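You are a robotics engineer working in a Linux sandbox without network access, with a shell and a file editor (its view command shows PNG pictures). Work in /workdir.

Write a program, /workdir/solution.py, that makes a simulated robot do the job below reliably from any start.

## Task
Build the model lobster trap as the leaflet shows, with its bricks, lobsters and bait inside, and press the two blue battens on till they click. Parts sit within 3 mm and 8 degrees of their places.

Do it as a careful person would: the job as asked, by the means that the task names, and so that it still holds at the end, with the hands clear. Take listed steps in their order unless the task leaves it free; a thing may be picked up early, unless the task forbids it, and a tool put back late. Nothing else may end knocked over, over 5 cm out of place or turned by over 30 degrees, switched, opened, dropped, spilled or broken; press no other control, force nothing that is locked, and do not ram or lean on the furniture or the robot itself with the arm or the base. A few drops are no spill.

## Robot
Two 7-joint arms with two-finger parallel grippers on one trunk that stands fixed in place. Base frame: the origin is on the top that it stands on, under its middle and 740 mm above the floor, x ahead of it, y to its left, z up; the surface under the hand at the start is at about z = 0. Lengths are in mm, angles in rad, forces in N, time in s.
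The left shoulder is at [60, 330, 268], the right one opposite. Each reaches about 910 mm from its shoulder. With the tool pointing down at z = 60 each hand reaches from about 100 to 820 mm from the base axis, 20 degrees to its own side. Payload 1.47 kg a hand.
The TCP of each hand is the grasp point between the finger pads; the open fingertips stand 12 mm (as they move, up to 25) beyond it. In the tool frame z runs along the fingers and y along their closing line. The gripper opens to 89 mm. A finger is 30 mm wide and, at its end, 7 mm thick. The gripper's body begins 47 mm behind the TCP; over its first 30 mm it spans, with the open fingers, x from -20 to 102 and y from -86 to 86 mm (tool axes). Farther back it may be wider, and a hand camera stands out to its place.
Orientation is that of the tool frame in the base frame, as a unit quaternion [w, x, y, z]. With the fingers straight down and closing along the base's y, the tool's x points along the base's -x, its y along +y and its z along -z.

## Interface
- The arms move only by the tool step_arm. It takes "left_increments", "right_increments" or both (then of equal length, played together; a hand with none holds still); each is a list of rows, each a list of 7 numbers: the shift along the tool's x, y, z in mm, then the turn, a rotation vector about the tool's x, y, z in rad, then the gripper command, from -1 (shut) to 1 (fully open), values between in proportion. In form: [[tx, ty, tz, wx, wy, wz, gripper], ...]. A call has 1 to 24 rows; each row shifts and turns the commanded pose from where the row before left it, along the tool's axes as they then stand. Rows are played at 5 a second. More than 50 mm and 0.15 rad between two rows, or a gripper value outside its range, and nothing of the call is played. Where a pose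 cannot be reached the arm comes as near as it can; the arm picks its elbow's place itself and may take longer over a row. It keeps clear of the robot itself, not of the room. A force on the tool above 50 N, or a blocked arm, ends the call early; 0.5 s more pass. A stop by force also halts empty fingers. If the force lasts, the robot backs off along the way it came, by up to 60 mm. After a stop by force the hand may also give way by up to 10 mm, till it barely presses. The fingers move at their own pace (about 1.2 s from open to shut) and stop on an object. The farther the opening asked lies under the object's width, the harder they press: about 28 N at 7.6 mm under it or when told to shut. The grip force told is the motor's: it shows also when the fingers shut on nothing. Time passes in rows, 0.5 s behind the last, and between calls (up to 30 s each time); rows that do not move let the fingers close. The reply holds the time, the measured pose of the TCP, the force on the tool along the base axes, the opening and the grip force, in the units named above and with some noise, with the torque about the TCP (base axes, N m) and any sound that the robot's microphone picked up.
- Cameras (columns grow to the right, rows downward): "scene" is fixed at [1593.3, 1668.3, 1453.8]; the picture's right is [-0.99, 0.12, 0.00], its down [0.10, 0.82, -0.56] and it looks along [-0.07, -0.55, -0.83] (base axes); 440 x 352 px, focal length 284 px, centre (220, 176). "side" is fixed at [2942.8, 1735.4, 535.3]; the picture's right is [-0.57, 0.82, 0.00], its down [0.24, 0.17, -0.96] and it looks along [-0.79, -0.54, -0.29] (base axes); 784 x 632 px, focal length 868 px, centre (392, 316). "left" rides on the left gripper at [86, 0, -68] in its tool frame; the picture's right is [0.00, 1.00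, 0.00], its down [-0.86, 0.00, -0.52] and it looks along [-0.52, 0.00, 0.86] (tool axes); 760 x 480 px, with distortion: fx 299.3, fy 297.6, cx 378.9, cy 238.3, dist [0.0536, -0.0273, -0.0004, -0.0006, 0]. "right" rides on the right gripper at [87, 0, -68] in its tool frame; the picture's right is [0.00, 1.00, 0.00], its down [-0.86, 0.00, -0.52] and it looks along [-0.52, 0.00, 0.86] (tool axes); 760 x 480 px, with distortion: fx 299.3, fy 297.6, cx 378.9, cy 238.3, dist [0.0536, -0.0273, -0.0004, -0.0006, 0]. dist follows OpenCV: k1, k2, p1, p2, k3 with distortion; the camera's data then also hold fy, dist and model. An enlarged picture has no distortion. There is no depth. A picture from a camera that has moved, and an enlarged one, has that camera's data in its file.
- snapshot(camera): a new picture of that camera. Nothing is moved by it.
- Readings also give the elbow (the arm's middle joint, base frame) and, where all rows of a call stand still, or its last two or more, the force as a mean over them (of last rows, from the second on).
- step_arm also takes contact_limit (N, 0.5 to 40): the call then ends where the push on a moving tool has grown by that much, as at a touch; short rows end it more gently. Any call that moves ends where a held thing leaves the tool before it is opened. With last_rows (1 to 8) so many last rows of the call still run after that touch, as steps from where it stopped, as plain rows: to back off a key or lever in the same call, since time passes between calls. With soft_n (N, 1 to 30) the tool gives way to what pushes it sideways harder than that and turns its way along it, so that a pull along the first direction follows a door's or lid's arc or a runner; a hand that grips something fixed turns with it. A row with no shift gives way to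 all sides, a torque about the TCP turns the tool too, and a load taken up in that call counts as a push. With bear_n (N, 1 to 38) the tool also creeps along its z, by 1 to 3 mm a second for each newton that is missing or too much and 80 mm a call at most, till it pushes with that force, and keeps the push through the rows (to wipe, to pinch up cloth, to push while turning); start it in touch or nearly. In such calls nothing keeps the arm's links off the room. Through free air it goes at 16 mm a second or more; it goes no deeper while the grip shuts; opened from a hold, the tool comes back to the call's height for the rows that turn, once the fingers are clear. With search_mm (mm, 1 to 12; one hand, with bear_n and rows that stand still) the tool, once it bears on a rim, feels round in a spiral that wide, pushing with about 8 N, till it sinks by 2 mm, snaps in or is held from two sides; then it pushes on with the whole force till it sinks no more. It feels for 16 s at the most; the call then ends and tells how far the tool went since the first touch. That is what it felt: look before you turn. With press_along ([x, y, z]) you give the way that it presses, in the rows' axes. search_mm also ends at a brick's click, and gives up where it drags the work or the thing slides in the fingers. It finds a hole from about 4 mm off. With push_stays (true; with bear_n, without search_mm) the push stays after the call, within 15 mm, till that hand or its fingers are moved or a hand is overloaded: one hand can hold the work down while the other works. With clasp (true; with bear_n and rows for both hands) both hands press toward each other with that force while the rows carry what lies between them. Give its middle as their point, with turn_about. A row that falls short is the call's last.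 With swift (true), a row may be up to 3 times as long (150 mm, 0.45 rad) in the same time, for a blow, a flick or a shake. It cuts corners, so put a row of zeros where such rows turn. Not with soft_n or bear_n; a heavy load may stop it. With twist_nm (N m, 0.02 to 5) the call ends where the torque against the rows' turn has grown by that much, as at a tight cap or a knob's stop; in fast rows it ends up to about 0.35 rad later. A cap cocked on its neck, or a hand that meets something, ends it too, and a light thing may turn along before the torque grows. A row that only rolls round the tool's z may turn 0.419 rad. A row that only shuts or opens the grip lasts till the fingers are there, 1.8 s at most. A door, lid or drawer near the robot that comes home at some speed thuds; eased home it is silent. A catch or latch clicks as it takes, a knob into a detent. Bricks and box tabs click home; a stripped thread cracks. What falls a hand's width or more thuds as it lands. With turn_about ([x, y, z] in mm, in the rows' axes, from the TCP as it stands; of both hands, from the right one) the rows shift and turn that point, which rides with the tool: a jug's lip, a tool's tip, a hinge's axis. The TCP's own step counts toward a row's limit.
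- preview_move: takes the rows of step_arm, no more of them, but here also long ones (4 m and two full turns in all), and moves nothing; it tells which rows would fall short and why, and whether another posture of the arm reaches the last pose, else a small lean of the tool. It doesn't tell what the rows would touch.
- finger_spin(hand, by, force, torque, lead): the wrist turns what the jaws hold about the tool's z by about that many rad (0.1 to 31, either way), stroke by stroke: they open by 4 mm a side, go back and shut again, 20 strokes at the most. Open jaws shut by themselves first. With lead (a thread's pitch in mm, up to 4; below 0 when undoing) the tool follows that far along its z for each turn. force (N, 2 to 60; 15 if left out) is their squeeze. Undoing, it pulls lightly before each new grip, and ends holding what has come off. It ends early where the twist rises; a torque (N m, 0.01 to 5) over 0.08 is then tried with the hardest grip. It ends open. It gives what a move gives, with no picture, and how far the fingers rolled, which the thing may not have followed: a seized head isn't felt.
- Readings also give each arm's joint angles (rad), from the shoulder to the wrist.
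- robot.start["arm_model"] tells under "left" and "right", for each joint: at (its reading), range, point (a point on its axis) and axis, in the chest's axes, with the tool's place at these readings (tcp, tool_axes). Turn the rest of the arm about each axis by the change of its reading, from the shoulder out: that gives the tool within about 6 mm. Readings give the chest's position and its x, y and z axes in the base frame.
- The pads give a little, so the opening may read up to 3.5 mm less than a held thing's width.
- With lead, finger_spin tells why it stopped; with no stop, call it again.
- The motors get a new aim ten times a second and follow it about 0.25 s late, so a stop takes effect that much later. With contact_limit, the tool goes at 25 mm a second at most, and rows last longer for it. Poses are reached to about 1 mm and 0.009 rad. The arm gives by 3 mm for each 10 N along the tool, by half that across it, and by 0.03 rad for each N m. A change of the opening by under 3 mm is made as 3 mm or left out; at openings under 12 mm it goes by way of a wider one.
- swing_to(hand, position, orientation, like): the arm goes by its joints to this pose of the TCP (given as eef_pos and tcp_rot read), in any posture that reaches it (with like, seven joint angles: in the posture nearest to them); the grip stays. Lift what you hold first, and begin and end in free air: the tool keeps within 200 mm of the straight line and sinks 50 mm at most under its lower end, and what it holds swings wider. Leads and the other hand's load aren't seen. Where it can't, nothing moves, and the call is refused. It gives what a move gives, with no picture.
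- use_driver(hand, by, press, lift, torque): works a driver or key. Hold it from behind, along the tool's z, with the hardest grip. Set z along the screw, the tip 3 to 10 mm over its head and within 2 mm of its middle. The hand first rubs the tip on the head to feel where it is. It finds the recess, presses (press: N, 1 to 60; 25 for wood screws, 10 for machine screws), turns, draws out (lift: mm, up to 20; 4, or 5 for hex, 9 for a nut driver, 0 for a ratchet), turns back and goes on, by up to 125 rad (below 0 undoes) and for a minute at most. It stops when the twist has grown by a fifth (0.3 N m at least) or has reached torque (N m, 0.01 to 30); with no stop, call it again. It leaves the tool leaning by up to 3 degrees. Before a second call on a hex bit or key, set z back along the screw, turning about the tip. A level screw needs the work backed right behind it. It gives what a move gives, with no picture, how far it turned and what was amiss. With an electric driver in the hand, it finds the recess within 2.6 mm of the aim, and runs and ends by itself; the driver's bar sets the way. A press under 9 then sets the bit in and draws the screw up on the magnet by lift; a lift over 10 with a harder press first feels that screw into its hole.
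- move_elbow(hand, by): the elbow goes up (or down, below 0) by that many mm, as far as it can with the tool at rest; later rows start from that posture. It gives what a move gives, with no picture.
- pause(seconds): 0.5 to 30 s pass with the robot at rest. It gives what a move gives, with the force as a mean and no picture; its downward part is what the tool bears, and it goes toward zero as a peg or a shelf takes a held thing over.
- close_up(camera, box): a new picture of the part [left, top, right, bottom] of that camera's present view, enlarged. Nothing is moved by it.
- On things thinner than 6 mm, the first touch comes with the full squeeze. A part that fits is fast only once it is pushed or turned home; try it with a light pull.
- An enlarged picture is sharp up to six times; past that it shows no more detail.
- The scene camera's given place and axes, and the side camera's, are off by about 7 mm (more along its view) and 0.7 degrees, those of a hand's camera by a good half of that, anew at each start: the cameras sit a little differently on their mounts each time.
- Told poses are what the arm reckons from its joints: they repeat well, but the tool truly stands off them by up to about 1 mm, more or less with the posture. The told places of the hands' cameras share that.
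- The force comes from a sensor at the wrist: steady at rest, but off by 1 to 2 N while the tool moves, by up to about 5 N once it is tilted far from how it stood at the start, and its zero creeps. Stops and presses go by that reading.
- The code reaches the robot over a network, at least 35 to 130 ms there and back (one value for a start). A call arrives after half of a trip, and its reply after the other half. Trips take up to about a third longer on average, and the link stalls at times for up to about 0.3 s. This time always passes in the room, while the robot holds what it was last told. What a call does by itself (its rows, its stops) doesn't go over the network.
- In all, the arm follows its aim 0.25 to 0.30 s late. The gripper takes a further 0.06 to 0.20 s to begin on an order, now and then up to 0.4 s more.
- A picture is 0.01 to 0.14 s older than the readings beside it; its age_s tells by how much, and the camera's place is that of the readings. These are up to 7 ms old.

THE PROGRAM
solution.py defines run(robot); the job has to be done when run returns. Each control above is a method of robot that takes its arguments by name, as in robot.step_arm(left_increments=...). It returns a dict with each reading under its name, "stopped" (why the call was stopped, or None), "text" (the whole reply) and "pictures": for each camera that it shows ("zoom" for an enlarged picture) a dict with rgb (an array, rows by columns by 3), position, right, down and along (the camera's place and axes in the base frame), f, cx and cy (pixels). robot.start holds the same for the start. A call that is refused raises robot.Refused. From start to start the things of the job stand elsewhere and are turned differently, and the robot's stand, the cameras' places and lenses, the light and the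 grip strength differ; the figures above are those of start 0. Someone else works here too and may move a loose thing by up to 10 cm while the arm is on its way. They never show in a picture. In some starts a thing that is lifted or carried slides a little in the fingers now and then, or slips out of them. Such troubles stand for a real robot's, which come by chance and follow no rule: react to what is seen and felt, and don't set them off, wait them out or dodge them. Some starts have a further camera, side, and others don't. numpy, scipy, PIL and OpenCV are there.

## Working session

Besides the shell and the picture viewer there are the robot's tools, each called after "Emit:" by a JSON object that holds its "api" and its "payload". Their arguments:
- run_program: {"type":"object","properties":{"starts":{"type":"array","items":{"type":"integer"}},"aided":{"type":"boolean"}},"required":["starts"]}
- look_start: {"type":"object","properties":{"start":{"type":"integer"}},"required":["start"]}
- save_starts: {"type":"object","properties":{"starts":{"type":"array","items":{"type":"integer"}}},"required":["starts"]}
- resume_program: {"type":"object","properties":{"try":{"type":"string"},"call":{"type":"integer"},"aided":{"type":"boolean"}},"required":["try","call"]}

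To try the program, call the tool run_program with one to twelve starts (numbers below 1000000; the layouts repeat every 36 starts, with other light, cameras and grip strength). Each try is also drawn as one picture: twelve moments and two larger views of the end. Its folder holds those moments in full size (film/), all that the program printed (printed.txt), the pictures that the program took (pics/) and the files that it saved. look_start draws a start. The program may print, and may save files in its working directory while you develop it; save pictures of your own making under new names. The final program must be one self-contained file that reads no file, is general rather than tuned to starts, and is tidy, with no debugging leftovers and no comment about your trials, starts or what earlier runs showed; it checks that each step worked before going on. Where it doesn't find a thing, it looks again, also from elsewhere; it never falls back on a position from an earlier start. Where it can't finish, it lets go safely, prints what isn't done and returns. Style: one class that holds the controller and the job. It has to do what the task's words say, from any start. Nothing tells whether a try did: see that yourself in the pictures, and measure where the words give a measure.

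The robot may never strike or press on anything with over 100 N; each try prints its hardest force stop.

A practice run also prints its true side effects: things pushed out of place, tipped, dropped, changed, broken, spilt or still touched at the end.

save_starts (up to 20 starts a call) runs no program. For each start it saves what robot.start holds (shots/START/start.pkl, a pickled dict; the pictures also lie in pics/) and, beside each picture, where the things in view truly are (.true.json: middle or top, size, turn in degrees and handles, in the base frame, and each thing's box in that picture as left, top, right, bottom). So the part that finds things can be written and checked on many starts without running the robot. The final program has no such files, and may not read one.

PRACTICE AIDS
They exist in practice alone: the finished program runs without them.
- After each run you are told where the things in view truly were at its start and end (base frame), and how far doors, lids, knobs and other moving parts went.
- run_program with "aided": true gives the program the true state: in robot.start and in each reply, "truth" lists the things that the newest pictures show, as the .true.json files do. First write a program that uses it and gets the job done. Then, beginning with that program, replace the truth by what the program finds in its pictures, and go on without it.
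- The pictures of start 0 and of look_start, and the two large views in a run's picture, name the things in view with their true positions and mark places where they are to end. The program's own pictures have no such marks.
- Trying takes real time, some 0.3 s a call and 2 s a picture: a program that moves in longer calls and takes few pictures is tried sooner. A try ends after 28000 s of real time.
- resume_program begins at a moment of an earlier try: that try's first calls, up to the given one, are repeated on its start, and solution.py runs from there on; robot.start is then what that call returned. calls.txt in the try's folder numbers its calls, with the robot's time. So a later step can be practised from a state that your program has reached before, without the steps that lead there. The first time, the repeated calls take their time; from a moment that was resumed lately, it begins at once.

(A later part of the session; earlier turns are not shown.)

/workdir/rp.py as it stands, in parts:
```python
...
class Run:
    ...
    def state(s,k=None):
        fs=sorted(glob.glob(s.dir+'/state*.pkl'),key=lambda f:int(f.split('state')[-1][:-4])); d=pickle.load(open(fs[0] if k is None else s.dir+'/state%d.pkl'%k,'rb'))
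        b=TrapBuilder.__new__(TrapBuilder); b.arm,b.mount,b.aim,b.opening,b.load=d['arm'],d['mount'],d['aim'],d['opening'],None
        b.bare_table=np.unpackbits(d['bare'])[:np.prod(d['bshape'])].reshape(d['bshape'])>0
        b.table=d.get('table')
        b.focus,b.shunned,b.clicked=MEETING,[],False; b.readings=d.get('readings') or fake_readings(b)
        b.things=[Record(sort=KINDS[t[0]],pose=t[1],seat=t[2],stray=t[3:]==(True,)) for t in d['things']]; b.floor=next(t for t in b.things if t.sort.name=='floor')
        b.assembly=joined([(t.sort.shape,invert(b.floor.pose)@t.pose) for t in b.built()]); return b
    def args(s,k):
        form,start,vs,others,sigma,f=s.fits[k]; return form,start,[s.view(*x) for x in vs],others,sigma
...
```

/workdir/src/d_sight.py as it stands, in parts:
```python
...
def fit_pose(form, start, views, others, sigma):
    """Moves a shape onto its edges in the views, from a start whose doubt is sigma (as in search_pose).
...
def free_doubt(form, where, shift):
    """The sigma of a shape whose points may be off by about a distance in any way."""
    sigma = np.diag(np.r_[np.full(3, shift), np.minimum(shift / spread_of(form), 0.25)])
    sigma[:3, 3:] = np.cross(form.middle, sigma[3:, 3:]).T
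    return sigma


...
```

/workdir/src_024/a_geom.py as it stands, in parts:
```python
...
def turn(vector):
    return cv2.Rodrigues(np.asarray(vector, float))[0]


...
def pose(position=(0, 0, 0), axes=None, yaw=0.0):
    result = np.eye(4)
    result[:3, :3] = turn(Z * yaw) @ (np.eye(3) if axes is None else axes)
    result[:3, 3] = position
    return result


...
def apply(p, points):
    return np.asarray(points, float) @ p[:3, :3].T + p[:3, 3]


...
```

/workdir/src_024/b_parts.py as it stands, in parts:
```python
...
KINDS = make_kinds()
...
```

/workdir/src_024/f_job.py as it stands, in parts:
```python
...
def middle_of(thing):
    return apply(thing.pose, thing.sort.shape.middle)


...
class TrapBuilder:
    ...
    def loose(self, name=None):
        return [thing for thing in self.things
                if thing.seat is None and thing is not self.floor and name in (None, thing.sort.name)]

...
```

```bash
cd /workdir && export OPENBLAS_NUM_THREADS=1; grep -n "brick" runs/024_start58/log.txt | head -5 | cut -c1-200; python rp.py 024_start58 73 74 79 81; awk '$1>=255 && $1<=305' runs/024_start58/log.txt | sed 's/  */ /g; s/^\([0-9]*\) [0-9]* [0-9]* [0-9]*/\1/' | grep -v "> step" | cut -c1-200 | head -50
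```

```text
48:46 118 21 206   locate #6 brick [12, 13, 14] 0.92/1.00[543. 364.  27.] 0.65/1.00[692. 297.  13.]
49:46 118 22 214   locate #7 brick [15, 16, 17] 0.12/0.00[ 518. -348.   25.] 0.12/0.00[ 600. -145.   25.] 0.11/0.00[473. -11.   9.]
190:118 271 54 638  fit_in brick [-57.4 -53.    5. ]
191:118 271 54 638   fetch brick [-57.4 -53.    5. ]
192:118 271 54 638    search brick
255 #120 floor [82, 83] sh 0.80 ti 0.73 n 823 d [3.82 3.61 0.15] deg [-0.03 0.03 0.9 ]
255 #121 brick [82, 83] sh 0.61 ti 1.00 n 139 d [ 0.15 -0.04 0.71] deg [-0.06 -0.21 -0.06]
255 #122 brick [82, 83] sh 0.59 ti 1.00 n 140 d [ 0.13 -0.04 0.75] deg [-0.04 -0.27 -0.06]
255 lower [472.85 9.68 25.6 ] True
259 SETBACK the brick doesn't go into its seat
259 recover
261 set_down [687.21 295.68 19.53]
266 release
268 review [691.55 297.21 19.19]
268 inspect [691.55 297.21 20. ] 200 3
275 #123 brick [84, 85, 86] sh 0.68 ti 1.00 n 313 d [ 6.11 0.57 -3.76] deg [-5.33 12.45 -1.72]
275 review [534.71 65.82 23. ]
275 inspect [534.71 65.82 20. ] 200 3
281 #124 floor [87, 88, 89] sh 0.79 ti 0.73 n 1578 d [ 8.05 0.9 -0.13] deg [-0.04 -0.03 -0.02]
281 STATE 281 rss 324
281 fit_in brick [-57.4 53. 5. ]
281 fetch brick [-57.4 53. 5. ]
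281 search brick
281 plan left 2.35 56 66 [697.67 297.77 15.43] z [ 0.29 0.03 -0.96] to [496.53 11.09 14. ] z [ 0. 0. -1.] True
281 pick True
282 watch right brick [496.53 11.09 23. ] [ 0. 5. -12.61]
284 #125 brick [90] sh 0.45 ti 0.88 n 98 d [-0.61 -0.04 0. ] deg [-0. 0. 1.3]
286 #126 brick [91] sh 0.41 ti 1.00 n 98 d [ 1.31 0.33 -0.03] deg [-0. 0. 0.31]
286 SETBACK the brick isn't where it was
286 recover
288 review [697.67 297.77 15.43]
288 inspect [697.67 297.77 20. ] 200 3
295 #127 brick [92, 93, 94] sh 0.56 ti 1.00 n 342 d [ 3.12 0.67 -1.63] deg [-3.76 24.4 -0.5 ]
295 STATE 295 rss 324
295 fit_in brick [-57.4 53. 5. ]
295 fetch brick [-57.4 53. 5. ]
295 search brick
295 plan left 2.84 24 29 [700.18 298.4 13.8 ] z [-0.07 -0.28 -0.96] to [496.53 11.09 14. ] z [-0.01 0.26 -0.97] True
295 pick True
295 park right False 
297 swing left [629.72 309.23 358.27] 0.75
298 > swin l 0 [478.5 230. 342.7] e [17.6 11.4 -0.7] F [ 0.5 -0.2 0.8] g 28.8 q3 0.06 q7 -2.55 L50 
299 > swin l 0 [489.7 314.4 358.3] e [-40.3 75.1 -13.2] F [ 0.3 -0.8 0.8] g 28.8 q3 0.64 q7 1.61 L30 
300 > swin l 0 [629.5 309.1 357.8] e [-37.7 134.4 -7.8] F [-0.5 -0.6 0.5] g 28.8 q3 0.73 q7 1.92 L18 
301 watch right brick [496.53 11.09 23. ] [ -6.97 0. -17. ]
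303 > move r 0 17.068950335116824 [625.1 -96.2 165.9] e [ 0.3 -0.5 -0.5] F [ 0.6 -0.2 -0.1] g 88.7 q3 0.36 q7 1.05 L70 
304 #128 brick [95] sh 0.57 ti 0.96 n 114 d [ 0.82 0.78 -0. ] deg [ 0. -0.01 -0.23]
```

View /workdir/v/a.png

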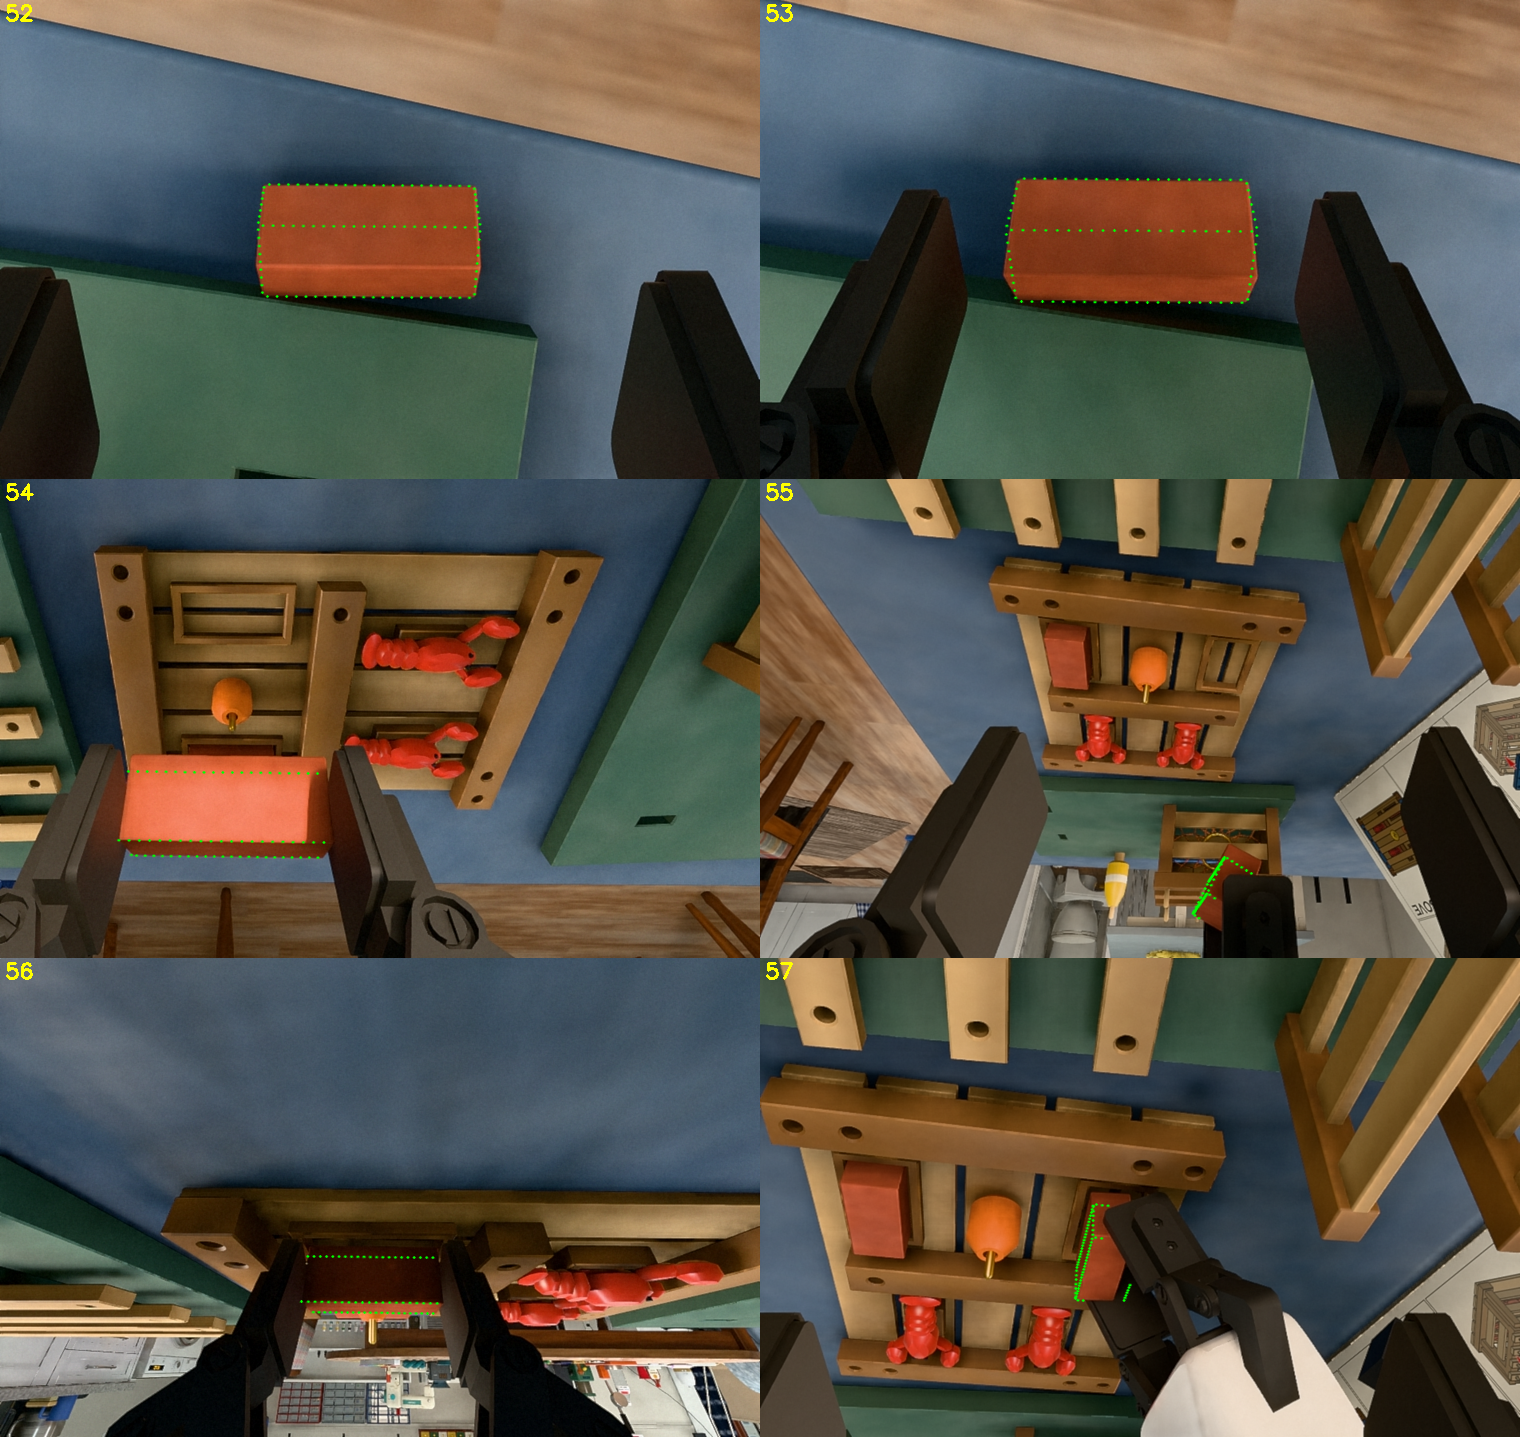

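```bash
cd /workdir && export OPENBLAS_NUM_THREADS=1; grep -h "locate.* brick \[1[2-7]" runs/02[34]_*/log.txt runs/019*/log.txt runs/015*/log.txt | grep -o "0\.[4-9][0-9]/[01]\.[0-9]*\[[^]]*\]" | sort | head -12; cat > t43.py <<'E'
from rp import *
R=Run('024_start58'); sort=KINDS['brick']; form=sort.shape
b=R.state(); th=[t for t in b.loose('brick')]; th=max(th,key=lambda t:middle_of(t)[0])
_,_,views,others,area=R.args(6)
print(len(others))
for label,views,others,start in [('survey',views,others,th.pose)]+[(k,R.args(k)[2],R.args(k)[3],R.fits[k][5].pose) for k in (123,127)]:
    print(label,apply(start,form.middle),start[2,:3])
    for a in range(0,180,30):
        t0=time.process_time()
        s=start@pose(form.middle)@pose(axes=turn(X*np.radians(a)))@pose(-form.middle)
        f=fit_pose(form,s,views,others,free_doubt(form,s,3))
        print('  ',a,'%.2f %.2f'%(f.share,f.tint),apply(f.pose,form.middle),f.pose[2,:3],'%.2fs'%(time.process_time()-t0))
E
python t43.py
```

```text
0.45/0.90[316. 300.  12.]
0.46/0.93[630. 304.  16.]
0.47/0.94[641. 279.  16.]
0.65/1.00[692. 297.  13.]
0.71/0.71[708. 316.   9.]
0.72/0.60[543. 169.  27.]
0.73/0.86[563. 255.  27.]
0.74/0.77[513. 214.   9.]
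0.75/0.73[561. 355.  27.]
0.75/0.81[563. 255.  27.]
0.75/1.00[560.  70.  27.]
0.76/1.00[414. 315.  12.]
2
survey [691.78 297.01  12.7 ] [ 0.02 -0.51  0.86]
   0 0.63 1.00 [691.68 297.45  13.51] [ 0.   -0.56  0.83] 0.31s
   30 0.64 1.00 [691.65 297.55  13.78] [ 0.   -0.57  0.82] 0.05s
   60 0.84 1.00 [691.91 297.21  13.43] [-0.    0.62  0.78] 0.05s
   90 0.86 1.00 [691.9  297.22  13.47] [-0.    0.63  0.78] 0.05s
   120 0.85 1.00 [691.89 297.21  13.47] [-0.    0.63  0.78] 0.05s
   150 0.66 1.00 [691.67 297.53  13.77] [-0.    0.59 -0.81] 0.05s
123 [697.67 297.77  15.43] [ 0.03 -0.29 -0.96]
   0 0.68 1.00 [698.53 297.82  13.7 ] [ 0.02 -0.29 -0.96] 0.09s
   30 0.67 1.00 [698.64 297.87  13.49] [ 0.02 -0.3  -0.95] 0.06s
   60 0.94 1.00 [699.07 298.49  12.13] [ 0.   -1.    0.02] 0.06s
   90 0.94 1.00 [699.08 298.49  12.16] [ 0.   -1.    0.02] 0.06s
   120 0.53 1.00 [703.59 299.08  16.4 ] [ 0.   -0.87  0.49] 0.06s
   150 0.66 1.00 [700.33 298.39  13.87] [ 0.02 -0.13  0.99] 0.06s
127 [700.18 298.4   13.8 ] [ 0.    0.13 -0.99]
   0 0.54 1.00 [700.45 298.31  11.15] [ 0.01  0.22 -0.98] 0.11s
   30 0.51 1.00 [700.15 299.1   11.42] [-0.03  0.21 -0.98] 0.06s
   60 0.59 1.00 [698.76 297.94  12.64] [-0.   -0.32 -0.95] 0.06s
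   90 0.93 1.00 [699.35 298.47  11.53] [ 0.01 -1.    0.02] 0.05s
   120 0.93 1.00 [699.35 298.47  11.54] [ 0.01 -1.    0.02] 0.06s
   150 0.52 1.00 [698.54 298.68  12.64] [-0.03 -0.27  0.96] 0.06s
```

```bash
cd /workdir && for d in runs/0{15,19,23,24}_start*; do awk -v d=$d '/fit_in/{k=$6" "$7} /lower.*True/{n=$1; f=1; m=""} f&&/since the first touch/{sub(/.*first touch: /,""); m=$0} f&&/release/{print d,n,k,"OK",m; f=0} f&&(/SETBACK/||/#[0-9]/){print d,n,k,"no",m; f=0}' $d/log.txt; done; grep -h "found\|locate.* brick .*0\.4[567]/0.9" runs/0{15,19,23,24}*/log.txt -l
```

```text
runs/015_start10 115 lobster [56. OK 
runs/015_start10 441 batten [115. OK [-2.1, -1.5, 0.5] | stopped in row 4 (left hand): it sank and bears again, or is held from two sides; the commanded pose is now the measured one
runs/015_start23 439 batten [-115. OK 
runs/015_start3 100 lobster [ OK 
runs/015_start3 127 lobster [56. OK 
runs/015_start3 241 side panel OK [2.6, -1.7, -1.4]
runs/015_start9 112 lobster [56. OK 
runs/019_start13 88 lobster [ OK 
runs/019_start13 116 lobster [56. OK 
runs/019_start13 212 side panel no [-0.9, -3.9, -5.7] | stopped in row 4 (right hand): it sank and bears again, or is held from two sides; the commanded pose is now the measured one
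runs/019_start13 220 side panel OK [-2.3, -0.6, -11.3] | stopped in row 4 (right hand): it sank and bears again, or is held from two sides; the commanded pose is now the measured one
runs/019_start13 397 buoy [ OK [0.1, -1.5, 0.3]
runs/019_start18 421 batten [-115. OK 
runs/019_start23 273 lobster [ OK 
runs/023_start133 449 buoy [ no [0.1, 1.4, -0.3]
runs/023_start133 457 buoy [ no 
runs/023_start27 195 side panel OK [2.0, -2.7, -2.0]
runs/023_start39 184 brick [-57.4 no [4.4, 7.9, 0.0]
runs/023_start39 192 brick [-57.4 no [3.1, -0.3, -0.2]
runs/023_start39 225 brick [-57.4 no [-5.5, -4.5, 0.1]
runs/023_start39 233 brick [-57.4 no [-1.6, -5.0, 0.0]
runs/023_start39 268 brick [-57.4 no [5.5, 2.9, 0.0]
runs/023_start39 276 brick [-57.4 no [3.1, 7.0, 0.0]
runs/024_start58 91 lobster [ OK 
runs/024_start58 165 brick [-57.4 no [-2.4, 2.1, -5.3]
runs/024_start58 172 brick [-57.4 no [3.7, 4.7, -0.1]
runs/024_start58 204 brick [-57.4 no [-1.1, 8.3, -4.2]
runs/024_start58 211 brick [-57.4 no [-4.4, 1.0, -3.3]
runs/024_start58 248 brick [-57.4 no [-1.9, 0.1, -3.8]
runs/024_start58 255 brick [-57.4 no [4.4, 0.6, -2.5]
runs/024_start70 89 lobster [ OK 
runs/024_start74 251 end frame OK 
runs/015_start11/log.txt
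runs/015_start23/log.txt
runs/015_start3/log.txt
runs/015_start9/log.txt
runs/019_start19/log.txt
runs/019_start3/log.txt
runs/023_start39/log.txt
runs/023_start59/log.txt
runs/024_start61/log.txt
runs/024_start74/log.txt
```

```bash
cd /workdir && export OPENBLAS_NUM_THREADS=1; awk '$1>=150 && $1<=186' runs/023_start39/log.txt | sed 's/  */ /g; s/^\([0-9]*\) [0-9]* [0-9]* [0-9]*/\1/' | grep -v "> step\|> move" | cut -c1-170 | head -50; grep -h "locate.* brick \[1[2-7]" runs/023_start39/log.txt | cut -c1-200; for p in "316. 300" "630. 304" "641. 279"; do grep -l "locate.* brick .*$p" runs/0{15,19,23,24}*/log.txt; done
```

```text
151 release
153 review [506.21 134.14 9.57] 121.33361134628436
153 inspect [506.21 134.14 20. ] 121.33361134628436 3
160 #72 floor [52, 53, 54] sh 0.63 ti 0.93 n 1451 d [-2.22 -1.74 -1.83] deg [-0.17 0.17 -0.04]
160 #73 brick [52, 53, 54] sh 0.88 ti 1.00 n 326 d [-1.77 -2.02 -4.54] deg [ 0.6 0.56 -0.05]
160 #74 brick [52, 53, 54] sh 0.45 ti 1.00 n 326 d [-0.22 0.49 -0.03] deg [-0.02 0.02 -0.1 ]
160 search brick
160 plan left 1.15 24 34 [504.44 132.12 5.04] z [-0.01 0. -1. ] to [ 453.62 -102.37 14. ] z [ 0. 0. -1.] True
160 pick True
161 watch right brick [ 453.62 -102.37 23. ] [ 0. 0. -14.92]
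163 #75 brick [55] sh 0.83 ti 1.00 n 85 d [ 0.48 -0.72 0.03] deg [-0.01 -0. 0.07]
165 #76 brick [56] sh 0.56 ti 1.00 n 85 d [-0.72 0.29 0.04] deg [-0. 0.01 0.66]
169 insert
171 watch right brick [ 453.62 -102.37 23. ] [ 0. 0. -14.92]
173 #77 floor [58] sh 0.88 ti 0.90 n 1007 d [ 0.47 -2. -0.93] deg [-0.16 0.12 0.03]
173 #78 floor [57] sh 0.82 ti 0.93 n 837 d [1.71 1.58 1.04] deg [0.07 0.03 0.01]
173 #79 brick [57, 58] sh 0.52 ti 0.98 n 120 d [ 0.87 -0.61 2.43] deg [-0.91 -1.09 -0.09]
173 #80 brick [57, 58] sh 0.92 ti 1.00 n 119 d [ 1.06 -1.95 4.35] deg [-1.05 -0.96 -0.32]
177 #81 floor [59, 60] sh 0.85 ti 0.82 n 834 d [ 0.18 0.14 -0.11] deg [-0.01 0.1 0.05]
177 #82 brick [59, 60] sh 0.95 ti 1.00 n 95 d [-0.05 0.43 -0.65] deg [0.23 0.13 0.06]
177 #83 brick [59, 60] sh 0.95 ti 1.00 n 95 d [-0.1 0.48 -0.77] deg [0.27 0.2 0.06]
177 lower [ 455.4 -101.34 34.36] False
184 #84 floor [61, 62] sh 0.86 ti 0.83 n 841 d [-0.13 -0.03 0.06] deg [-0.03 0.03 -0. ]
184 #85 brick [61, 62] sh 0.95 ti 1.00 n 95 d [-0.05 -0.06 0.03] deg [ 0.03 0.02 -0.03]
184 #86 brick [61, 62] sh 0.95 ti 1.00 n 95 d [-0.05 -0.07 0.05] deg [ 0.01 -0.01 -0.02]
184 lower [ 455.32 -101.29 34.41] True
49 124 21 205   locate #6 brick [12, 13, 14] 0.14/0.00[ 768. -254.   25.] 0.13/0.00[ 735. -284.   26.] 0.11/0.00[ 837. -215.   14.]
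49 124 23 212   locate #7 brick [15, 16, 17] 0.89/1.00[287. 222.  24.] 0.87/1.00[414. 314.  10.]
runs/015_start3/log.txt
runs/015_start9/log.txt
runs/024_start74/log.txt
```

```bash
cd /workdir && awk '$1>=283 && $1<=400' runs/024_start71/log.txt | sed 's/  */ /g; s/^\([0-9]*\) [0-9]* [0-9]* [0-9]*/\1/' | grep -v "> move\|inspect\|recover\|search\|fetch\|fit_in\|STATE" | grep -v "> step . [12][0-9] \[" | cut -c1-190 | head -90
```

```text
283 > step l 7 8 [434.7 160.2 133.5] e [0.1 0.1 0.5] F [ 0.3 -0.1 -0.2] g 25.5 q3 0.03 q7 0.42 L112 
284 #149 net frame [101] sh 0.97 ti 1.00 n 192 d [-0.04 -0.07 0.01] deg [-0.03 0. 0.03]
285 > step l 2 8 [435. 160.3 128.1] e [ 0.4 -0.1 -0. ] F [ 0.4 0.1 -0.3] g 25.5 q3 0.03 q7 0.43 L111 
286 > step l 7 8 [434.3 160.3 106. ] e [-0.3 -0. 0.2] F [ 0.2 0.1 -0.2] g 25.5 q3 0.03 q7 0.43 L109 
287 > step l 1 [434.4 160.3 106.3] e [-0.2 -0. -0.1] F [0.1 0.2 0.1] g 15.9 q3 0.03 q7 0.43 L109 
288 insert
289 SETBACK the net frame slipped out of the fingers
290 > step l 2 [449.7 89.8 241.5] e [0. 0. 0.] F [ 0.3 0. -0.3] g 0.0 q3 0.07 q7 -0.33 L115 
291 > step r 2 [ 518.7 -251.1 206.6] e [0. 0. 0.] F [ 0.1 -0.5 0.2] g 88.7 q3 -0.42 q7 1.24 L69 
291 review [449.7 89.8 241.5]
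297 #150 trap [102, 103, 104] sh 0.82 ti 0.96 n 1233 d [-0.48 0.73 0.07] deg [0. 0.07 0.07]
297 #151 batten [102, 103, 104] sh 0.95 ti 0.99 n 474 d [-0.05 0.04 0.04] deg [0.01 0.05 0.03]
297 #152 tray [102, 103, 104] sh 0.84 ti 0.86 n 630 d [-0.39 -0.24 -0.01] deg [ 0.16 -0.04 -0.05]
297 locate #153 net frame [102, 103, 104] 0.36/0.96[415. -60. 53.] 0.28/0.92[564. -57. 53.]
297 fallen #154 net frame [102, 103, 104] 0.85/0.99[470. 126. 25.]
297 handover 
297 plan left 1.44 4 14 [470. 125.63 25.27] z [-0.01 -0.01 -1. ] to [480. 0. 200.] z [-0. -0.71 -0.71] True
297 plan right 1.06 16 26 [470. 125.63 25.27] z [ 0. 0.71 -0.71] to [489.42 -85.37 55. ] z [ 0. 0. -1.] True
297 pick False
299 #155 net frame [105] sh 0.90 ti 0.99 n 431 d [ 0.14 -0.24 -0.02] deg [-0. -0.03 -0.05]
300 > step l 17 8 [444.6 104.3 69.1] e [-0.9 -0.6 -0.4] F [ 0.4 -0.2 -0.3] g 13.9 q3 0.07 q7 2.76 L103 
301 #156 net frame [106] sh 0.91 ti 0.99 n 381 d [-0.08 -0.02 0.03] deg [-0.01 -0.06 -0.04]
302 > step l 2 8 [443.8 105.9 62.5] e [ 0.8 -0.1 0.2] F [ 0.4 0.1 -0.3] g 13.9 q3 0.07 q7 2.76 L103 
303 > step l 5 8 [445.3 105.1 53. ] e [-0.7 0.7 -7.8] F [ 0.2 -0.7 1.7] g 13.9 q3 -0.01 q7 2.75 L104 stopped in row 5 (left hand): TOUCH
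303 SETBACK the fingers don't get round the net frame
305 > step r 2 [ 518.7 -251.1 206.6] e [0. 0. 0.] F [ 0.2 -0.6 0.3] g 88.7 q3 -0.42 q7 1.24 L69 
305 review [470. 125.63 25.27]
311 #157 trap [107, 108, 109] sh 0.83 ti 0.94 n 1275 d [0.41 0. 0.27] deg [-0.03 0.17 0.01]
311 #158 batten [107, 108, 109] sh 0.89 ti 1.00 n 515 d [0.14 0.1 0.04] deg [ 0.06 -0.01 -0.04]
311 #159 batten [107, 108, 109] sh 0.81 ti 0.99 n 716 d [ 0.25 -0.09 0.05] deg [ 0.02 -0.02 0.04]
311 #160 tray [107, 108, 109] sh 0.90 ti 0.94 n 680 d [ 0.02 -0.08 -0.07] deg [-0.04 -0.02 0.06]
311 #161 net frame [107, 108, 109] sh 0.84 ti 0.98 n 1555 d [ 0.6 -0.21 0.08] deg [ 0.24 -0.26 0.1 ]
311 handover 
311 plan left 1.64 4 14 [470.66 125.16 25.37] z [-0. -0. -1.] to [480. 0. 200.] z [-0. -0.71 -0.71] True
311 plan right 1.06 16 26 [470.66 125.16 25.37] z [ 0. 0.71 -0.71] to [489.66 -85.4 55. ] z [ 0. 0. -1.] True
311 pick False
314 #162 net frame [110] sh 0.88 ti 0.99 n 458 d [-0.03 -0.11 -0.03] deg [-0.02 0. -0. ]
315 > step l 17 8 [450.1 98.7 68.8] e [-0.1 0.4 -0.3] F [ 0.4 -0.1 -0.5] g 13.9 q3 0.17 q7 2.80 L98 
316 #163 net frame [111] sh 0.88 ti 0.97 n 417 d [ 0.04 -0.35 -0.1 ] deg [-0.04 0.02 -0.02]
317 > step l 2 8 [448.8 97.7 62.3] e [ 0.2 -1.1 0.1] F [ 0.4 0. -0.3] g 13.9 q3 0.17 q7 2.82 L98 
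318 > step l 6 8 [450.5 98. 52.7] e [-0.6 0.5 -8.7] F [-0.3 0.2 2.3] g 13.9 q3 0.10 q7 2.81 L99 stopped in row 6 (left hand): TOUCH
318 SETBACK the fingers don't get round the net frame
320 > step r 2 [ 518.7 -251.2 206.6] e [ 0.1 0. -0. ] F [ 0.4 -0.8 0.1] g 88.7 q3 -0.42 q7 1.24 L69 
320 review [470.66 125.16 25.37]
326 #164 trap [112, 113, 114] sh 0.83 ti 0.95 n 1291 d [0.1 0.02 0.23] deg [-0.06 0.15 0.02]
326 #165 batten [112, 113, 114] sh 0.96 ti 1.00 n 514 d [-0.11 0.15 0.04] deg [ 0.07 0.01 -0.03]
326 #166 batten [112, 113, 114] sh 0.83 ti 0.99 n 713 d [-0.09 0.15 0.02] deg [ 0.01 -0.03 0.04]
326 #167 tray [112, 113, 114] sh 0.87 ti 0.94 n 682 d [0.05 0.12 0.04] deg [0.04 0.03 0.04]
326 #168 net frame [112, 113, 114] sh 0.84 ti 0.99 n 1637 d [0.36 0.47 0.15] deg [ 0.08 -0. 0.04]
326 handover 
326 plan left 1.64 4 14 [471.03 125.17 25.39] z [-0. -0. -1.] to [480. 0. 200.] z [-0. -0.71 -0.71] True
326 plan right 1.06 16 26 [471.03 125.17 25.39] z [ 0. 0.71 -0.71] to [489.61 -85.44 55. ] z [ 0. 0. -1.] True
326 pick False
329 #169 net frame [115] sh 0.91 ti 1.00 n 420 d [-0.16 -0.16 -0.13] deg [-0.01 0.02 0.03]
330 > step l 17 8 [439.6 111.3 67.8] e [ 0.6 -0.3 0.7] F [ 0.4 -0.3 -0.4] g 13.9 q3 0.29 q7 2.81 L95 
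331 #170 net frame [116] sh 0.93 ti 0.98 n 360 d [ 0.19 -0.3 -0.06] deg [-0.06 -0.02 -0.07]
332 > step l 2 8 [440.2 110.2 62.1] e [-0.4 -0.4 0.3] F [ 0.5 -0.3 -0.3] g 13.9 q3 0.29 q7 2.82 L95 
333 > step l 6 8 [440.8 110.7 52.6] e [-0.4 0.4 -8.7] F [0.1 0.1 2.2] g 13.9 q3 0.28 q7 2.83 L94 stopped in row 6 (left hand): TOUCH
333 SETBACK the fingers don't get round the net frame
335 > step r 2 [ 518.7 -251.1 206.6] e [0. 0. 0.] F [ 0.1 -0.9 0.3] g 88.7 q3 -0.42 q7 1.24 L69 
335 review [471.03 125.17 25.39]
341 #171 trap [117, 118, 119] sh 0.81 ti 0.95 n 1273 d [ 0.21 0.07 -0.1 ] deg [0.02 0.1 0. ]
341 #172 batten [117, 118, 119] sh 0.90 ti 0.99 n 512 d [-0.01 -0.04 -0.02] deg [ 0.07 -0.01 0.01]
341 #173 batten [117, 118, 119] sh 0.81 ti 0.93 n 701 d [-0.04 -0.1 -0.04] deg [ 0.03 -0.01 -0.02]
341 #174 tray [117, 118, 119] sh 0.87 ti 0.95 n 680 d [ 0.11 0.01 -0.07] deg [-0.03 0.02 0. ]
341 #175 net frame [117, 118, 119] sh 0.87 ti 0.98 n 1472 d [0.25 0.23 0.02] deg [0.02 0.06 0.03]
341 handover 
341 plan left 1.67 4 14 [471.31 124.94 25.22] z [ 0.15 -0.21 -0.97] to [480. 0. 200.] z [-0.26 -0.68 -0.68] True
341 plan right 1.06 16 26 [471.31 124.94 25.22] z [ 0. 0.71 -0.71] to [489.72 -85.34 55. ] z [ 0. 0. -1.] True
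341 pick False
344 #176 net frame [120] sh 0.91 ti 0.99 n 440 d [-0.28 -0.6 -0.1 ] deg [-0.02 0.01 -0.03]
345 > step l 17 8 [440.9 108.5 70.5] e [ 0.7 -0.8 0.3] F [ 0.5 -0.1 -0.3] g 13.9 q3 0.62 q7 2.56 L86 
346 #177 net frame [121] sh 0.91 ti 0.97 n 387 d [ 0.41 0.1 -0.01] deg [-0.01 -0.04 -0.04]
347 > step l 2 8 [443. 109.3 65.3] e [-0.1 1. -0.3] F [ 0.3 -0.1 -0.2] g 13.9 q3 0.61 q7 2.56 L85 
348 > step l 6 8 [442.9 108. 52.5] e [-2.5 0.2 -5.9] F [-0.5 -0.2 1.3] g 13.6 q3 0.62 q7 2.64 L78 stopped in row 6 (left hand): TOUCH
348 SETBACK the fingers don't get round the net frame
350 > step r 2 [ 518.7 -251.1 206.6] e [0. 0. 0.] F [ 0.2 -0.5 0.2] g 88.7 q3 -0.42 q7 1.24 L69 
350 review [471.31 124.94 25.22]
356 #178 trap [122, 123, 124] sh 0.83 ti 0.95 n 1291 d [-0.05 0.04 0.16] deg [ 0.03 0.14 -0.03]
356 #179 batten [122, 123, 124] sh 0.96 ti 1.00 n 514 d [ 0.01 -0.19 0.07] deg [ 0.07 -0. 0. ]
356 #180 batten [122, 123, 124] sh 0.83 ti 0.98 n 706 d [ 0.02 -0.09 0.16] deg [ 0.02 -0.01 0.01]
356 #181 tray [122, 123, 124] sh 0.88 ti 0.95 n 680 d [-0.17 0. 0.03] deg [-0.02 0.01 -0.01]
356 #182 net frame [122, 123, 124] sh 0.85 ti 0.99 n 1551 d [0.26 0.73 0.4 ] deg [0.01 0.01 0.13]
356 handover 
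356 plan left 1.89 4 14 [471.71 125.16 25.5 ] z [-0. -0. -1.] to [480. 0. 200.] z [-0. -0.71 -0.71] True
356 plan right 1.06 16 26 [471.71 125.16 25.5 ] z [ 0. 0.71 -0.71] to [489.52 -85.27 55. ] z [ 0. 0. -1.] True
356 pick False
359 #183 net frame [125] sh 0.92 ti 0.99 n 410 d [-0.1 -0.28 -0.16] deg [-0.01 0.03 -0.01]
360 > step l 17 8 [436.2 116.8 68. ] e [-0.5 -0.1 0.6] F [ 0.3 0. -0.4] g 13.9 q3 0.95 q7 3.01 L90 
361 #184 net frame [126] sh 0.94 ti 1.00 n 355 d [ 0.27 0.04 -0.13] deg [-0.02 0.01 -0.04]
```

```bash
cd /workdir && export OPENBLAS_NUM_THREADS=1; awk '$1>=364 && $1<=410' runs/024_start71/log.txt | sed 's/  */ /g; s/^\([0-9]*\) [0-9]* [0-9]* [0-9]*/\1/' | grep "plan\|net frame\|> step . [0-9] " | cut -c1-170 | head -40; grep -h "plan.* \(4 14\|14 \(19\|24\)\|82 8[0-9.]*\) " runs/0*/log.txt | cut -c1-150; python rp.py 024_start71 v 106 107 108 101
```

```text
365 > step r 2 [ 518.7 -251.1 206.6] e [0. 0. 0.] F [ 0.2 -0.7 0.6] g 88.7 q3 -0.42 q7 1.24 L69 
371 #189 net frame [127, 128, 129] sh 0.85 ti 0.99 n 1468 d [ 0.6 -0.34 -0.05] deg [0.06 0.08 0.13]
371 fit_in net frame [ 0. 0. 20.]
371 fetch net frame [ 0. 0. 20.]
371 search net frame
371 plan left 1.91 4 14 [472.47 124.57 25.16] z [ 0.15 -0.21 -0.97] to [480. 0. 200.] z [-0.26 -0.68 -0.68] True
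371 plan right 1.06 16 26 [472.47 124.57 25.16] z [ 0. 0.71 -0.71] to [489.57 -85.5 55. ] z [ 0. 0. -1.] True
377 #190 net frame [130] sh 0.91 ti 0.99 n 454 d [ 0.14 -0.52 0.06] deg [-0.08 -0.06 -0.07]
379 #191 net frame [131] sh 0.93 ti 0.95 n 414 d [-0.1 0.17 -0.06] deg [-0.01 -0.06 -0.06]
380 > step l 2 8 [437.9 114.8 64.3] e [ 0.3 -0.3 0.7] F [ 0.2 0. -0.5] g 13.6 q3 0.11 q7 2.42 L79 
381 > step l 6 8 [438.4 114.8 49.5] e [-1.1 0.2 -3.3] F [-1.3 0.9 4.7] g 13.6 q3 0.12 q7 2.38 L71 
382 > step l 1 [437.3 114.9 47.2] e [ 0.3 -0.6 -1.3] F [ 0.4 -0.1 -0.3] g 4.1 q3 0.13 q7 2.37 L69 
387 #192 net frame [132, 133] sh 0.76 ti 0.98 n 537 d [-1.26 -0.29 -0.34] deg [ 0.38 -0.13 -0.01]
387 #193 net frame [132, 133] sh 0.76 ti 0.98 n 535 d [-1.38 -0.43 -0.35] deg [ 0.28 -0.1 0.08]
389 #194 net frame [134] sh 0.90 ti 0.99 n 202 d [-0.71 0.6 -1.05] deg [ 0.05 -0.17 0.06]
390 > step r 2 8 [477.9 -54.7 252.5] e [ 0.6 -0.3 -0.6] F [ 0.3 -0.7 0.8] g 25.5 q3 -0.38 q7 -0.26 L85 
391 > step r 7 8 [476.8 -38.1 235.8] e [-0.5 0. 0.8] F [ 0.1 -0.8 0.6] g 25.5 q3 -0.36 q7 -0.28 L83 
392 > step r 1 [477.1 -38.4 235.9] e [-0.2 0.2 0.5] F [ 0.2 -0.9 0.8] g 15.9 q3 -0.36 q7 -0.28 L83 
393 > step l 1 [493.3 38. 191.1] e [-0.5 -0.2 0.2] F [ 0.7 1.5 -1.8] g 12.8 q3 -0.12 q7 -0.31 L97 
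395 > step l 2 [495. 108.1 261.5] e [1.3 0. 0.4] F [ 0.5 0.2 -0.6] g 12.8 q3 -0.19 q7 -0.27 L99 
396 watch left net frame [489.57 -85.5 20. ] [-0. 0. 88.99]
399 #197 net frame [135, 136] sh 0.82 ti 0.96 n 468 d [ 0.5 -0.16 0.83] deg [ 0.08 -0.13 0.02]
399 #198 net frame [135, 136] sh 0.80 ti 0.96 n 468 d [ 0.5 -0.03 0.95] deg [ 0.18 -0.11 -0.04]
402 #200 net frame [137, 138] sh 0.86 ti 0.99 n 634 d [ 0.04 0.39 -0.3 ] deg [ 0.49 -0.2 -0.09]
402 #201 net frame [137, 138] sh 0.86 ti 0.99 n 634 d [ 0.04 0.37 -0.33] deg [ 0.48 -0.2 -0.09]
403 > step r 2 8 [488.6 -85.1 123.2] e [-0.5 0.3 0.1] F [ 0.2 -0.7 0.4] g 15.9 q3 -0.31 q7 0.45 L69 
404 > step r 7 6 [489.5 -84.4 108.5] e [ 0.4 -0.4 -1.2] F [-1.1 -1.1 3.3] g 15.9 q3 -0.31 q7 0.46 L67 
405 > step r 1 [489.7 -84.7 107.4] e [ 0.6 -0.1 -0.1] F [ 0.1 -0.7 0.6] g 21.2 q3 -0.31 q7 0.46 L67 
406 > step r 9 [490. -83.7 165.2] e [ 0.9 -1.1 -0.1] F [ 0.1 -0.6 0.6] g 21.2 q3 -0.31 q7 0.49 L72 
408 #204 net frame [139, 140] sh 0.83 ti 0.96 n 698 d [0.37 0.09 0.09] deg [ 0.45 -0.14 -0.38]
408 DONE net frame
408 plan right 0.57 18 28 [ 626.13 -373.06 29.87] z [ 0. 0. -1.] to [543.45 -85.07 106. ] z [ 0. 0. -1.] True
297 642 86 1391    plan left 1.44 4 14 [470.   125.63  25.27] z [-0.01 -0.01 -1.  ] to [480.   0. 200.] z [-0.   -0.71 -0.71] True
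311 681 91 1444    plan left 1.64 4 14 [470.66 125.16  25.37] z [-0. -0. -1.] to [480.   0. 200.] z [-0.   -0.71 -0.71] True
326 721 96 1502    plan left 1.64 4 14 [471.03 125.17  25.39] z [-0. -0. -1.] to [480.   0. 200.] z [-0.   -0.71 -0.71] True
341 760 101 1565    plan left 1.67 4 14 [471.31 124.94  25.22] z [ 0.15 -0.21 -0.97] to [480.   0. 200.] z [-0.26 -0.68 -0.68] True
356 800 106 1635    plan left 1.89 4 14 [471.71 125.16  25.5 ] z [-0. -0. -1.] to [480.   0. 200.] z [-0.   -0.71 -0.71] True
371 840 112 1697    plan left 1.91 4 14 [472.47 124.57  25.16] z [ 0.15 -0.21 -0.97] to [480.   0. 200.] z [-0.26 -0.68 -0.68] True
```

View /workdir/v/a.png

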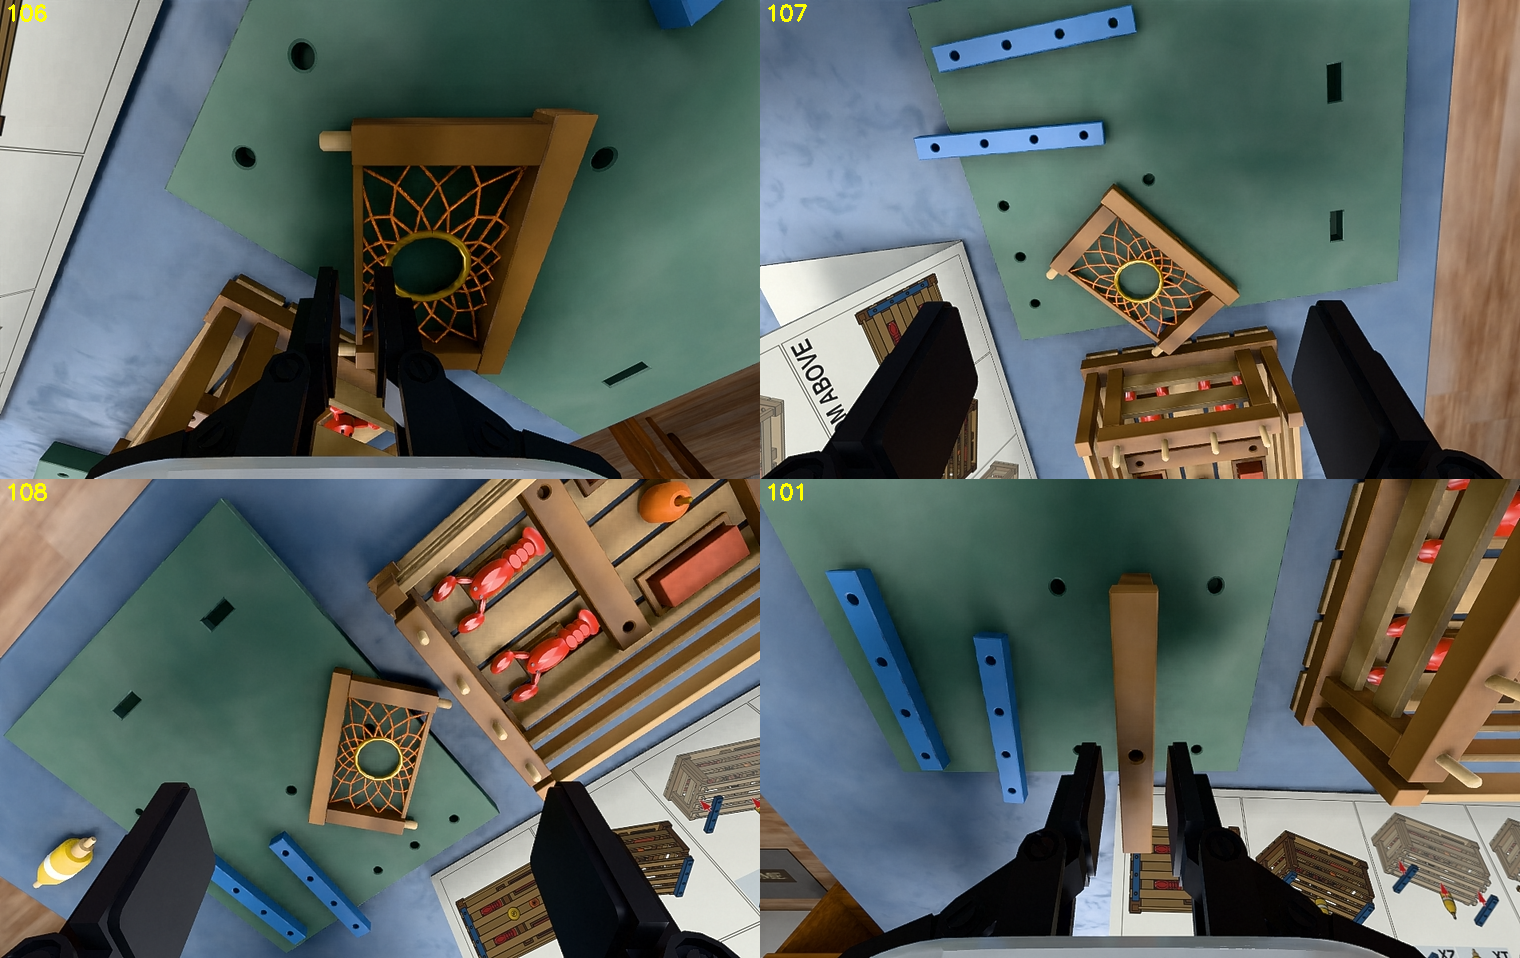

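```bash
cd /workdir && awk '$1>=372 && $1<=450' runs/024_start75/log.txt | sed 's/  */ /g; s/^\([0-9]*\) [0-9]* [0-9]* [0-9]*/\1/; s/ e \[[^]]*\] F \[[^]]*\]//' | grep -v "#[0-9]\|search\|fetch\|STATE" | cut -c1-170 | head -90
```

```text
372 > step l 14 [ 752.4 -122.6 167.9] g 28.5 q3 0.49 q7 -0.22 L407 
373 > move l 0 21.87426781717562 [ 752. -122.8 167.8] g 28.5 q3 0.38 q7 -0.34 L402 
375 > step l 20 8 [ 754.4 -124.4 71.1] g 28.5 q3 0.38 q7 -0.38 L389 
377 > step l 2 8 [ 753.8 -126.2 65.5] g 28.5 q3 0.39 q7 -0.40 L387 
378 > step l 5 8 [ 754. -125.9 49.9] g 28.5 q3 0.39 q7 -0.41 L386 
379 > step l 1 [ 753.9 -125.8 49.7] g 18.0 q3 0.39 q7 -0.41 L386 
380 > step l 11 [ 754. -126.5 167.5] g 18.0 q3 0.39 q7 -0.35 L401 
380 set_down [ 490. -305. 7.72]
380 park right False 
381 > step r 17 [ 379.4 -520.2 380.1] g 88.8 q3 -0.64 q7 -2.36 L52 
382 > move r 0 22.156375720499227 [ 379.7 -519.9 380.2] g 88.8 q3 -0.45 q7 -2.46 L40 
383 > step l 13 [ 476.1 -291.6 166. ] g 18.0 q3 -0.35 q7 0.34 L137 
384 > step l 24 8 [ 476.6 -291.4 50.8] g 18.0 q3 -0.34 q7 0.38 L104 
385 > step l 1 8 [ 476.3 -291.4 46. ] g 18.0 q3 -0.34 q7 0.39 L102 
386 > step l 7 4 [ 475.8 -291.5 29.6] g 18.0 q3 -0.33 q7 0.39 L100 
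386 release
387 > step l 1 [ 475.7 -291.5 29.6] g 23.2 q3 -0.33 q7 0.39 L100 
388 > step l 12 [ 476.2 -290.7 167. ] g 23.2 q3 -0.35 q7 0.33 L138 
388 review [ 489.78 -305.47 9.77] 218.07136760416046
388 inspect [ 489.78 -305.47 20. ] 218.07136760416046 3
388 park left False 
389 > step l 24 [381.8 521.1 375.8] g 23.2 q3 -0.74 q7 0.83 L449 
390 > step l 2 [381.9 520.7 375.8] g 23.2 q3 -0.74 q7 0.83 L449 
391 > move l 0 28.439292193288907 [382.4 521.2 375.4] g 23.2 q3 -0.49 q7 0.68 L437 
392 > step r 13 [ 435.2 -211.3 286.1] g 88.8 q3 -0.06 q7 -1.90 L43 
394 > step r 21 [ 599.4 -305.9 285.9] g 88.8 q3 -0.07 q7 0.04 L26 
396 > step r 21 [ 434.9 -400.6 286.2] g 88.8 q3 -0.04 q7 2.04 L36 
397 plan right 0.78 18 28 [ 489.03 -303.04 3.11] z [-0. -0. -1.] to [408.9 -69.67 106. ] z [ 0. 0. -1.] True
397 pick True
398 > step r 15 [ 489. -303.3 152.2] g 27.5 q3 -0.06 q7 0.85 L41 
398 watch left lath [408.9 -69.67 110. ] [ 0. 0. -20.]
399 > step l 16 [380.9 94.8 255.2] g 88.8 q3 0.24 q7 2.00 L389 
401 > step r 23 8 [ 488.9 -303.2 42.4] g 27.5 q3 -0.05 q7 0.83 L31 
403 > step r 2 8 [ 488.2 -302.7 36.5] g 27.5 q3 -0.05 q7 0.83 L30 
404 > step r 3 8 [ 488.9 -302.9 26.5] g 27.5 q3 -0.05 q7 0.83 L29 
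405 > step r 1 [ 488.8 -302.8 26.5] g 18.0 q3 -0.05 q7 0.83 L29 
406 > step r 12 [ 489.1 -302.6 167.7] g 18.0 q3 -0.06 q7 0.85 L42 
406 insert
407 > step r 11 [409. -69.5 167.8] g 18.0 q3 0.26 q7 1.28 L49 
407 watch left lath [408.9 -69.67 110. ] [ 0. 0. -20.]
410 > step r 3 8 [408.7 -68.7 153. ] g 18.0 q3 0.26 q7 1.28 L48 
412 lower [408.49 -68.53 129.19] False
413 > step r 3 8 [408.3 -68. 147.1] g 18.0 q3 0.26 q7 1.29 L47 
414 > step r 8 6 [408.5 -69. 129.4] g 18.0 q3 0.26 q7 1.30 L46 
414 release
415 > step r 1 [408.6 -68.9 128.2] g 23.2 q3 0.26 q7 1.30 L46 
416 > step r 7 [408.7 -69.4 166.1] g 23.2 q3 0.26 q7 1.29 L49 
416 confirm right [ 0. 54. 102.]
418 DONE lath
418 fit_in buoy [ 0. 0. 102.]
418 plan right 1.9 30 40 [206.32 311.63 51.43] z [-0.24 0.12 -0.96] to [441.27 -25.54 137. ] z [ 0.21 -0.16 -0.97] True
418 pick True
418 park left False 
419 > step l 10 [381.3 96.3 343.8] g 88.8 q3 0.21 q7 2.07 L433 
419 swing left [-20. 790. 490.]
420 > swin l 0 [-20. 789.6 489.8] g 88.8 q3 -0.09 q7 1.92 L468 
421 > step r 16 [217.5 290.7 165.6] g 40.5 q3 0.49 q7 1.75 L31 right hand out of reach, approached as far as the arm can: row 13 (row 13: the arm would meet the other arm
421 SETBACK there is no free way for the arm
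421 recover
422 > step l 2 [-19.9 789.5 489.7] g 88.8 q3 -0.09 q7 1.92 L468 
423 > step r 2 [217.7 290.2 166.5] g 40.5 q3 0.49 q7 1.75 L31 
423 review [206.32 311.63 51.43]
423 inspect [206.32 311.63 20. ] 200 3
423 park right False 
424 > step r 24 [ 380.8 -520.1 381.4] g 40.5 q3 -0.39 q7 1.70 L49 
425 > step r 2 [ 380.8 -519.7 381.4] g 40.5 q3 -0.39 q7 1.70 L49 
426 > step l 24 [252.2 393.9 257. ] g 88.8 q3 0.34 q7 0.44 L368 
427 > move l 0 35.05158211468671 [252.2 393.9 256.4] g 88.8 q3 0.14 q7 0.70 L416 
429 > step l 15 [293.9 279.6 256.2] g 88.8 q3 0.01 q7 -0.17 L439 
431 > step l 13 [220.8 219.3 256.6] g 88.8 q3 -0.09 q7 -0.84 L416 
432 fit_in buoy [ 0. 0. 102.]
432 plan left 1.92 30 40 [206. 312.48 51.47] z [-0.5 -0.03 -0.87] to [441.27 -25.54 137. ] z [-0.06 -0.5 -0.87] True
432 pick True
433 > step l 17 [208.7 312. 157.3] g 39.5 q3 -0.03 q7 0.13 L432 
433 watch right buoy [441.27 -25.54 102. ] [-4.34 0. 37.51]
434 > step r 16 [ 569.8 -132.7 289. ] g 88.8 q3 -0.06 q7 0.92 L26 
436 > step l 5 8 [210.5 311.5 134.3] g 39.5 q3 -0.03 q7 0.12 L432 
438 > step l 2 8 [211.1 312. 128. ] g 39.5 q3 -0.03 q7 0.12 L431 
439 > step l 22 8 [211.7 312.3 54.1] g 39.5 q3 -0.04 q7 0.10 L428 
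440 > step l 1 [211.5 312.2 54.1] g 30.0 q3 -0.04 q7 0.10 L429 
441 > step l 12 [211.7 313.1 187.5] g 30.0 q3 -0.03 q7 0.13 L432 
441 insert
442 > step l 15 [441.1 -21. 189. ] g 30.0 q3 0.41 q7 1.58 L349 
442 watch right buoy [441.27 -25.54 102. ] [-4.34 0. 37.51]
445 > step l 7 8 [442.3 -20.6 157.9] g 30.0 q3 0.41 q7 1.52 L341 
447 lower [441.9 -20.01 140.04] False
448 > step l 3 8 [441.8 -20.1 152.8] g 30.0 q3 0.42 q7 1.52 L340 
449 > step l 6 6 [442.3 -20.3 140.9] g 30.0 q3 0.42 q7 1.49 L338 
449 release
450 > step l 1 [442.1 -20. 140.8] g 34.5 q3 0.42 q7 1.49 L337 
```

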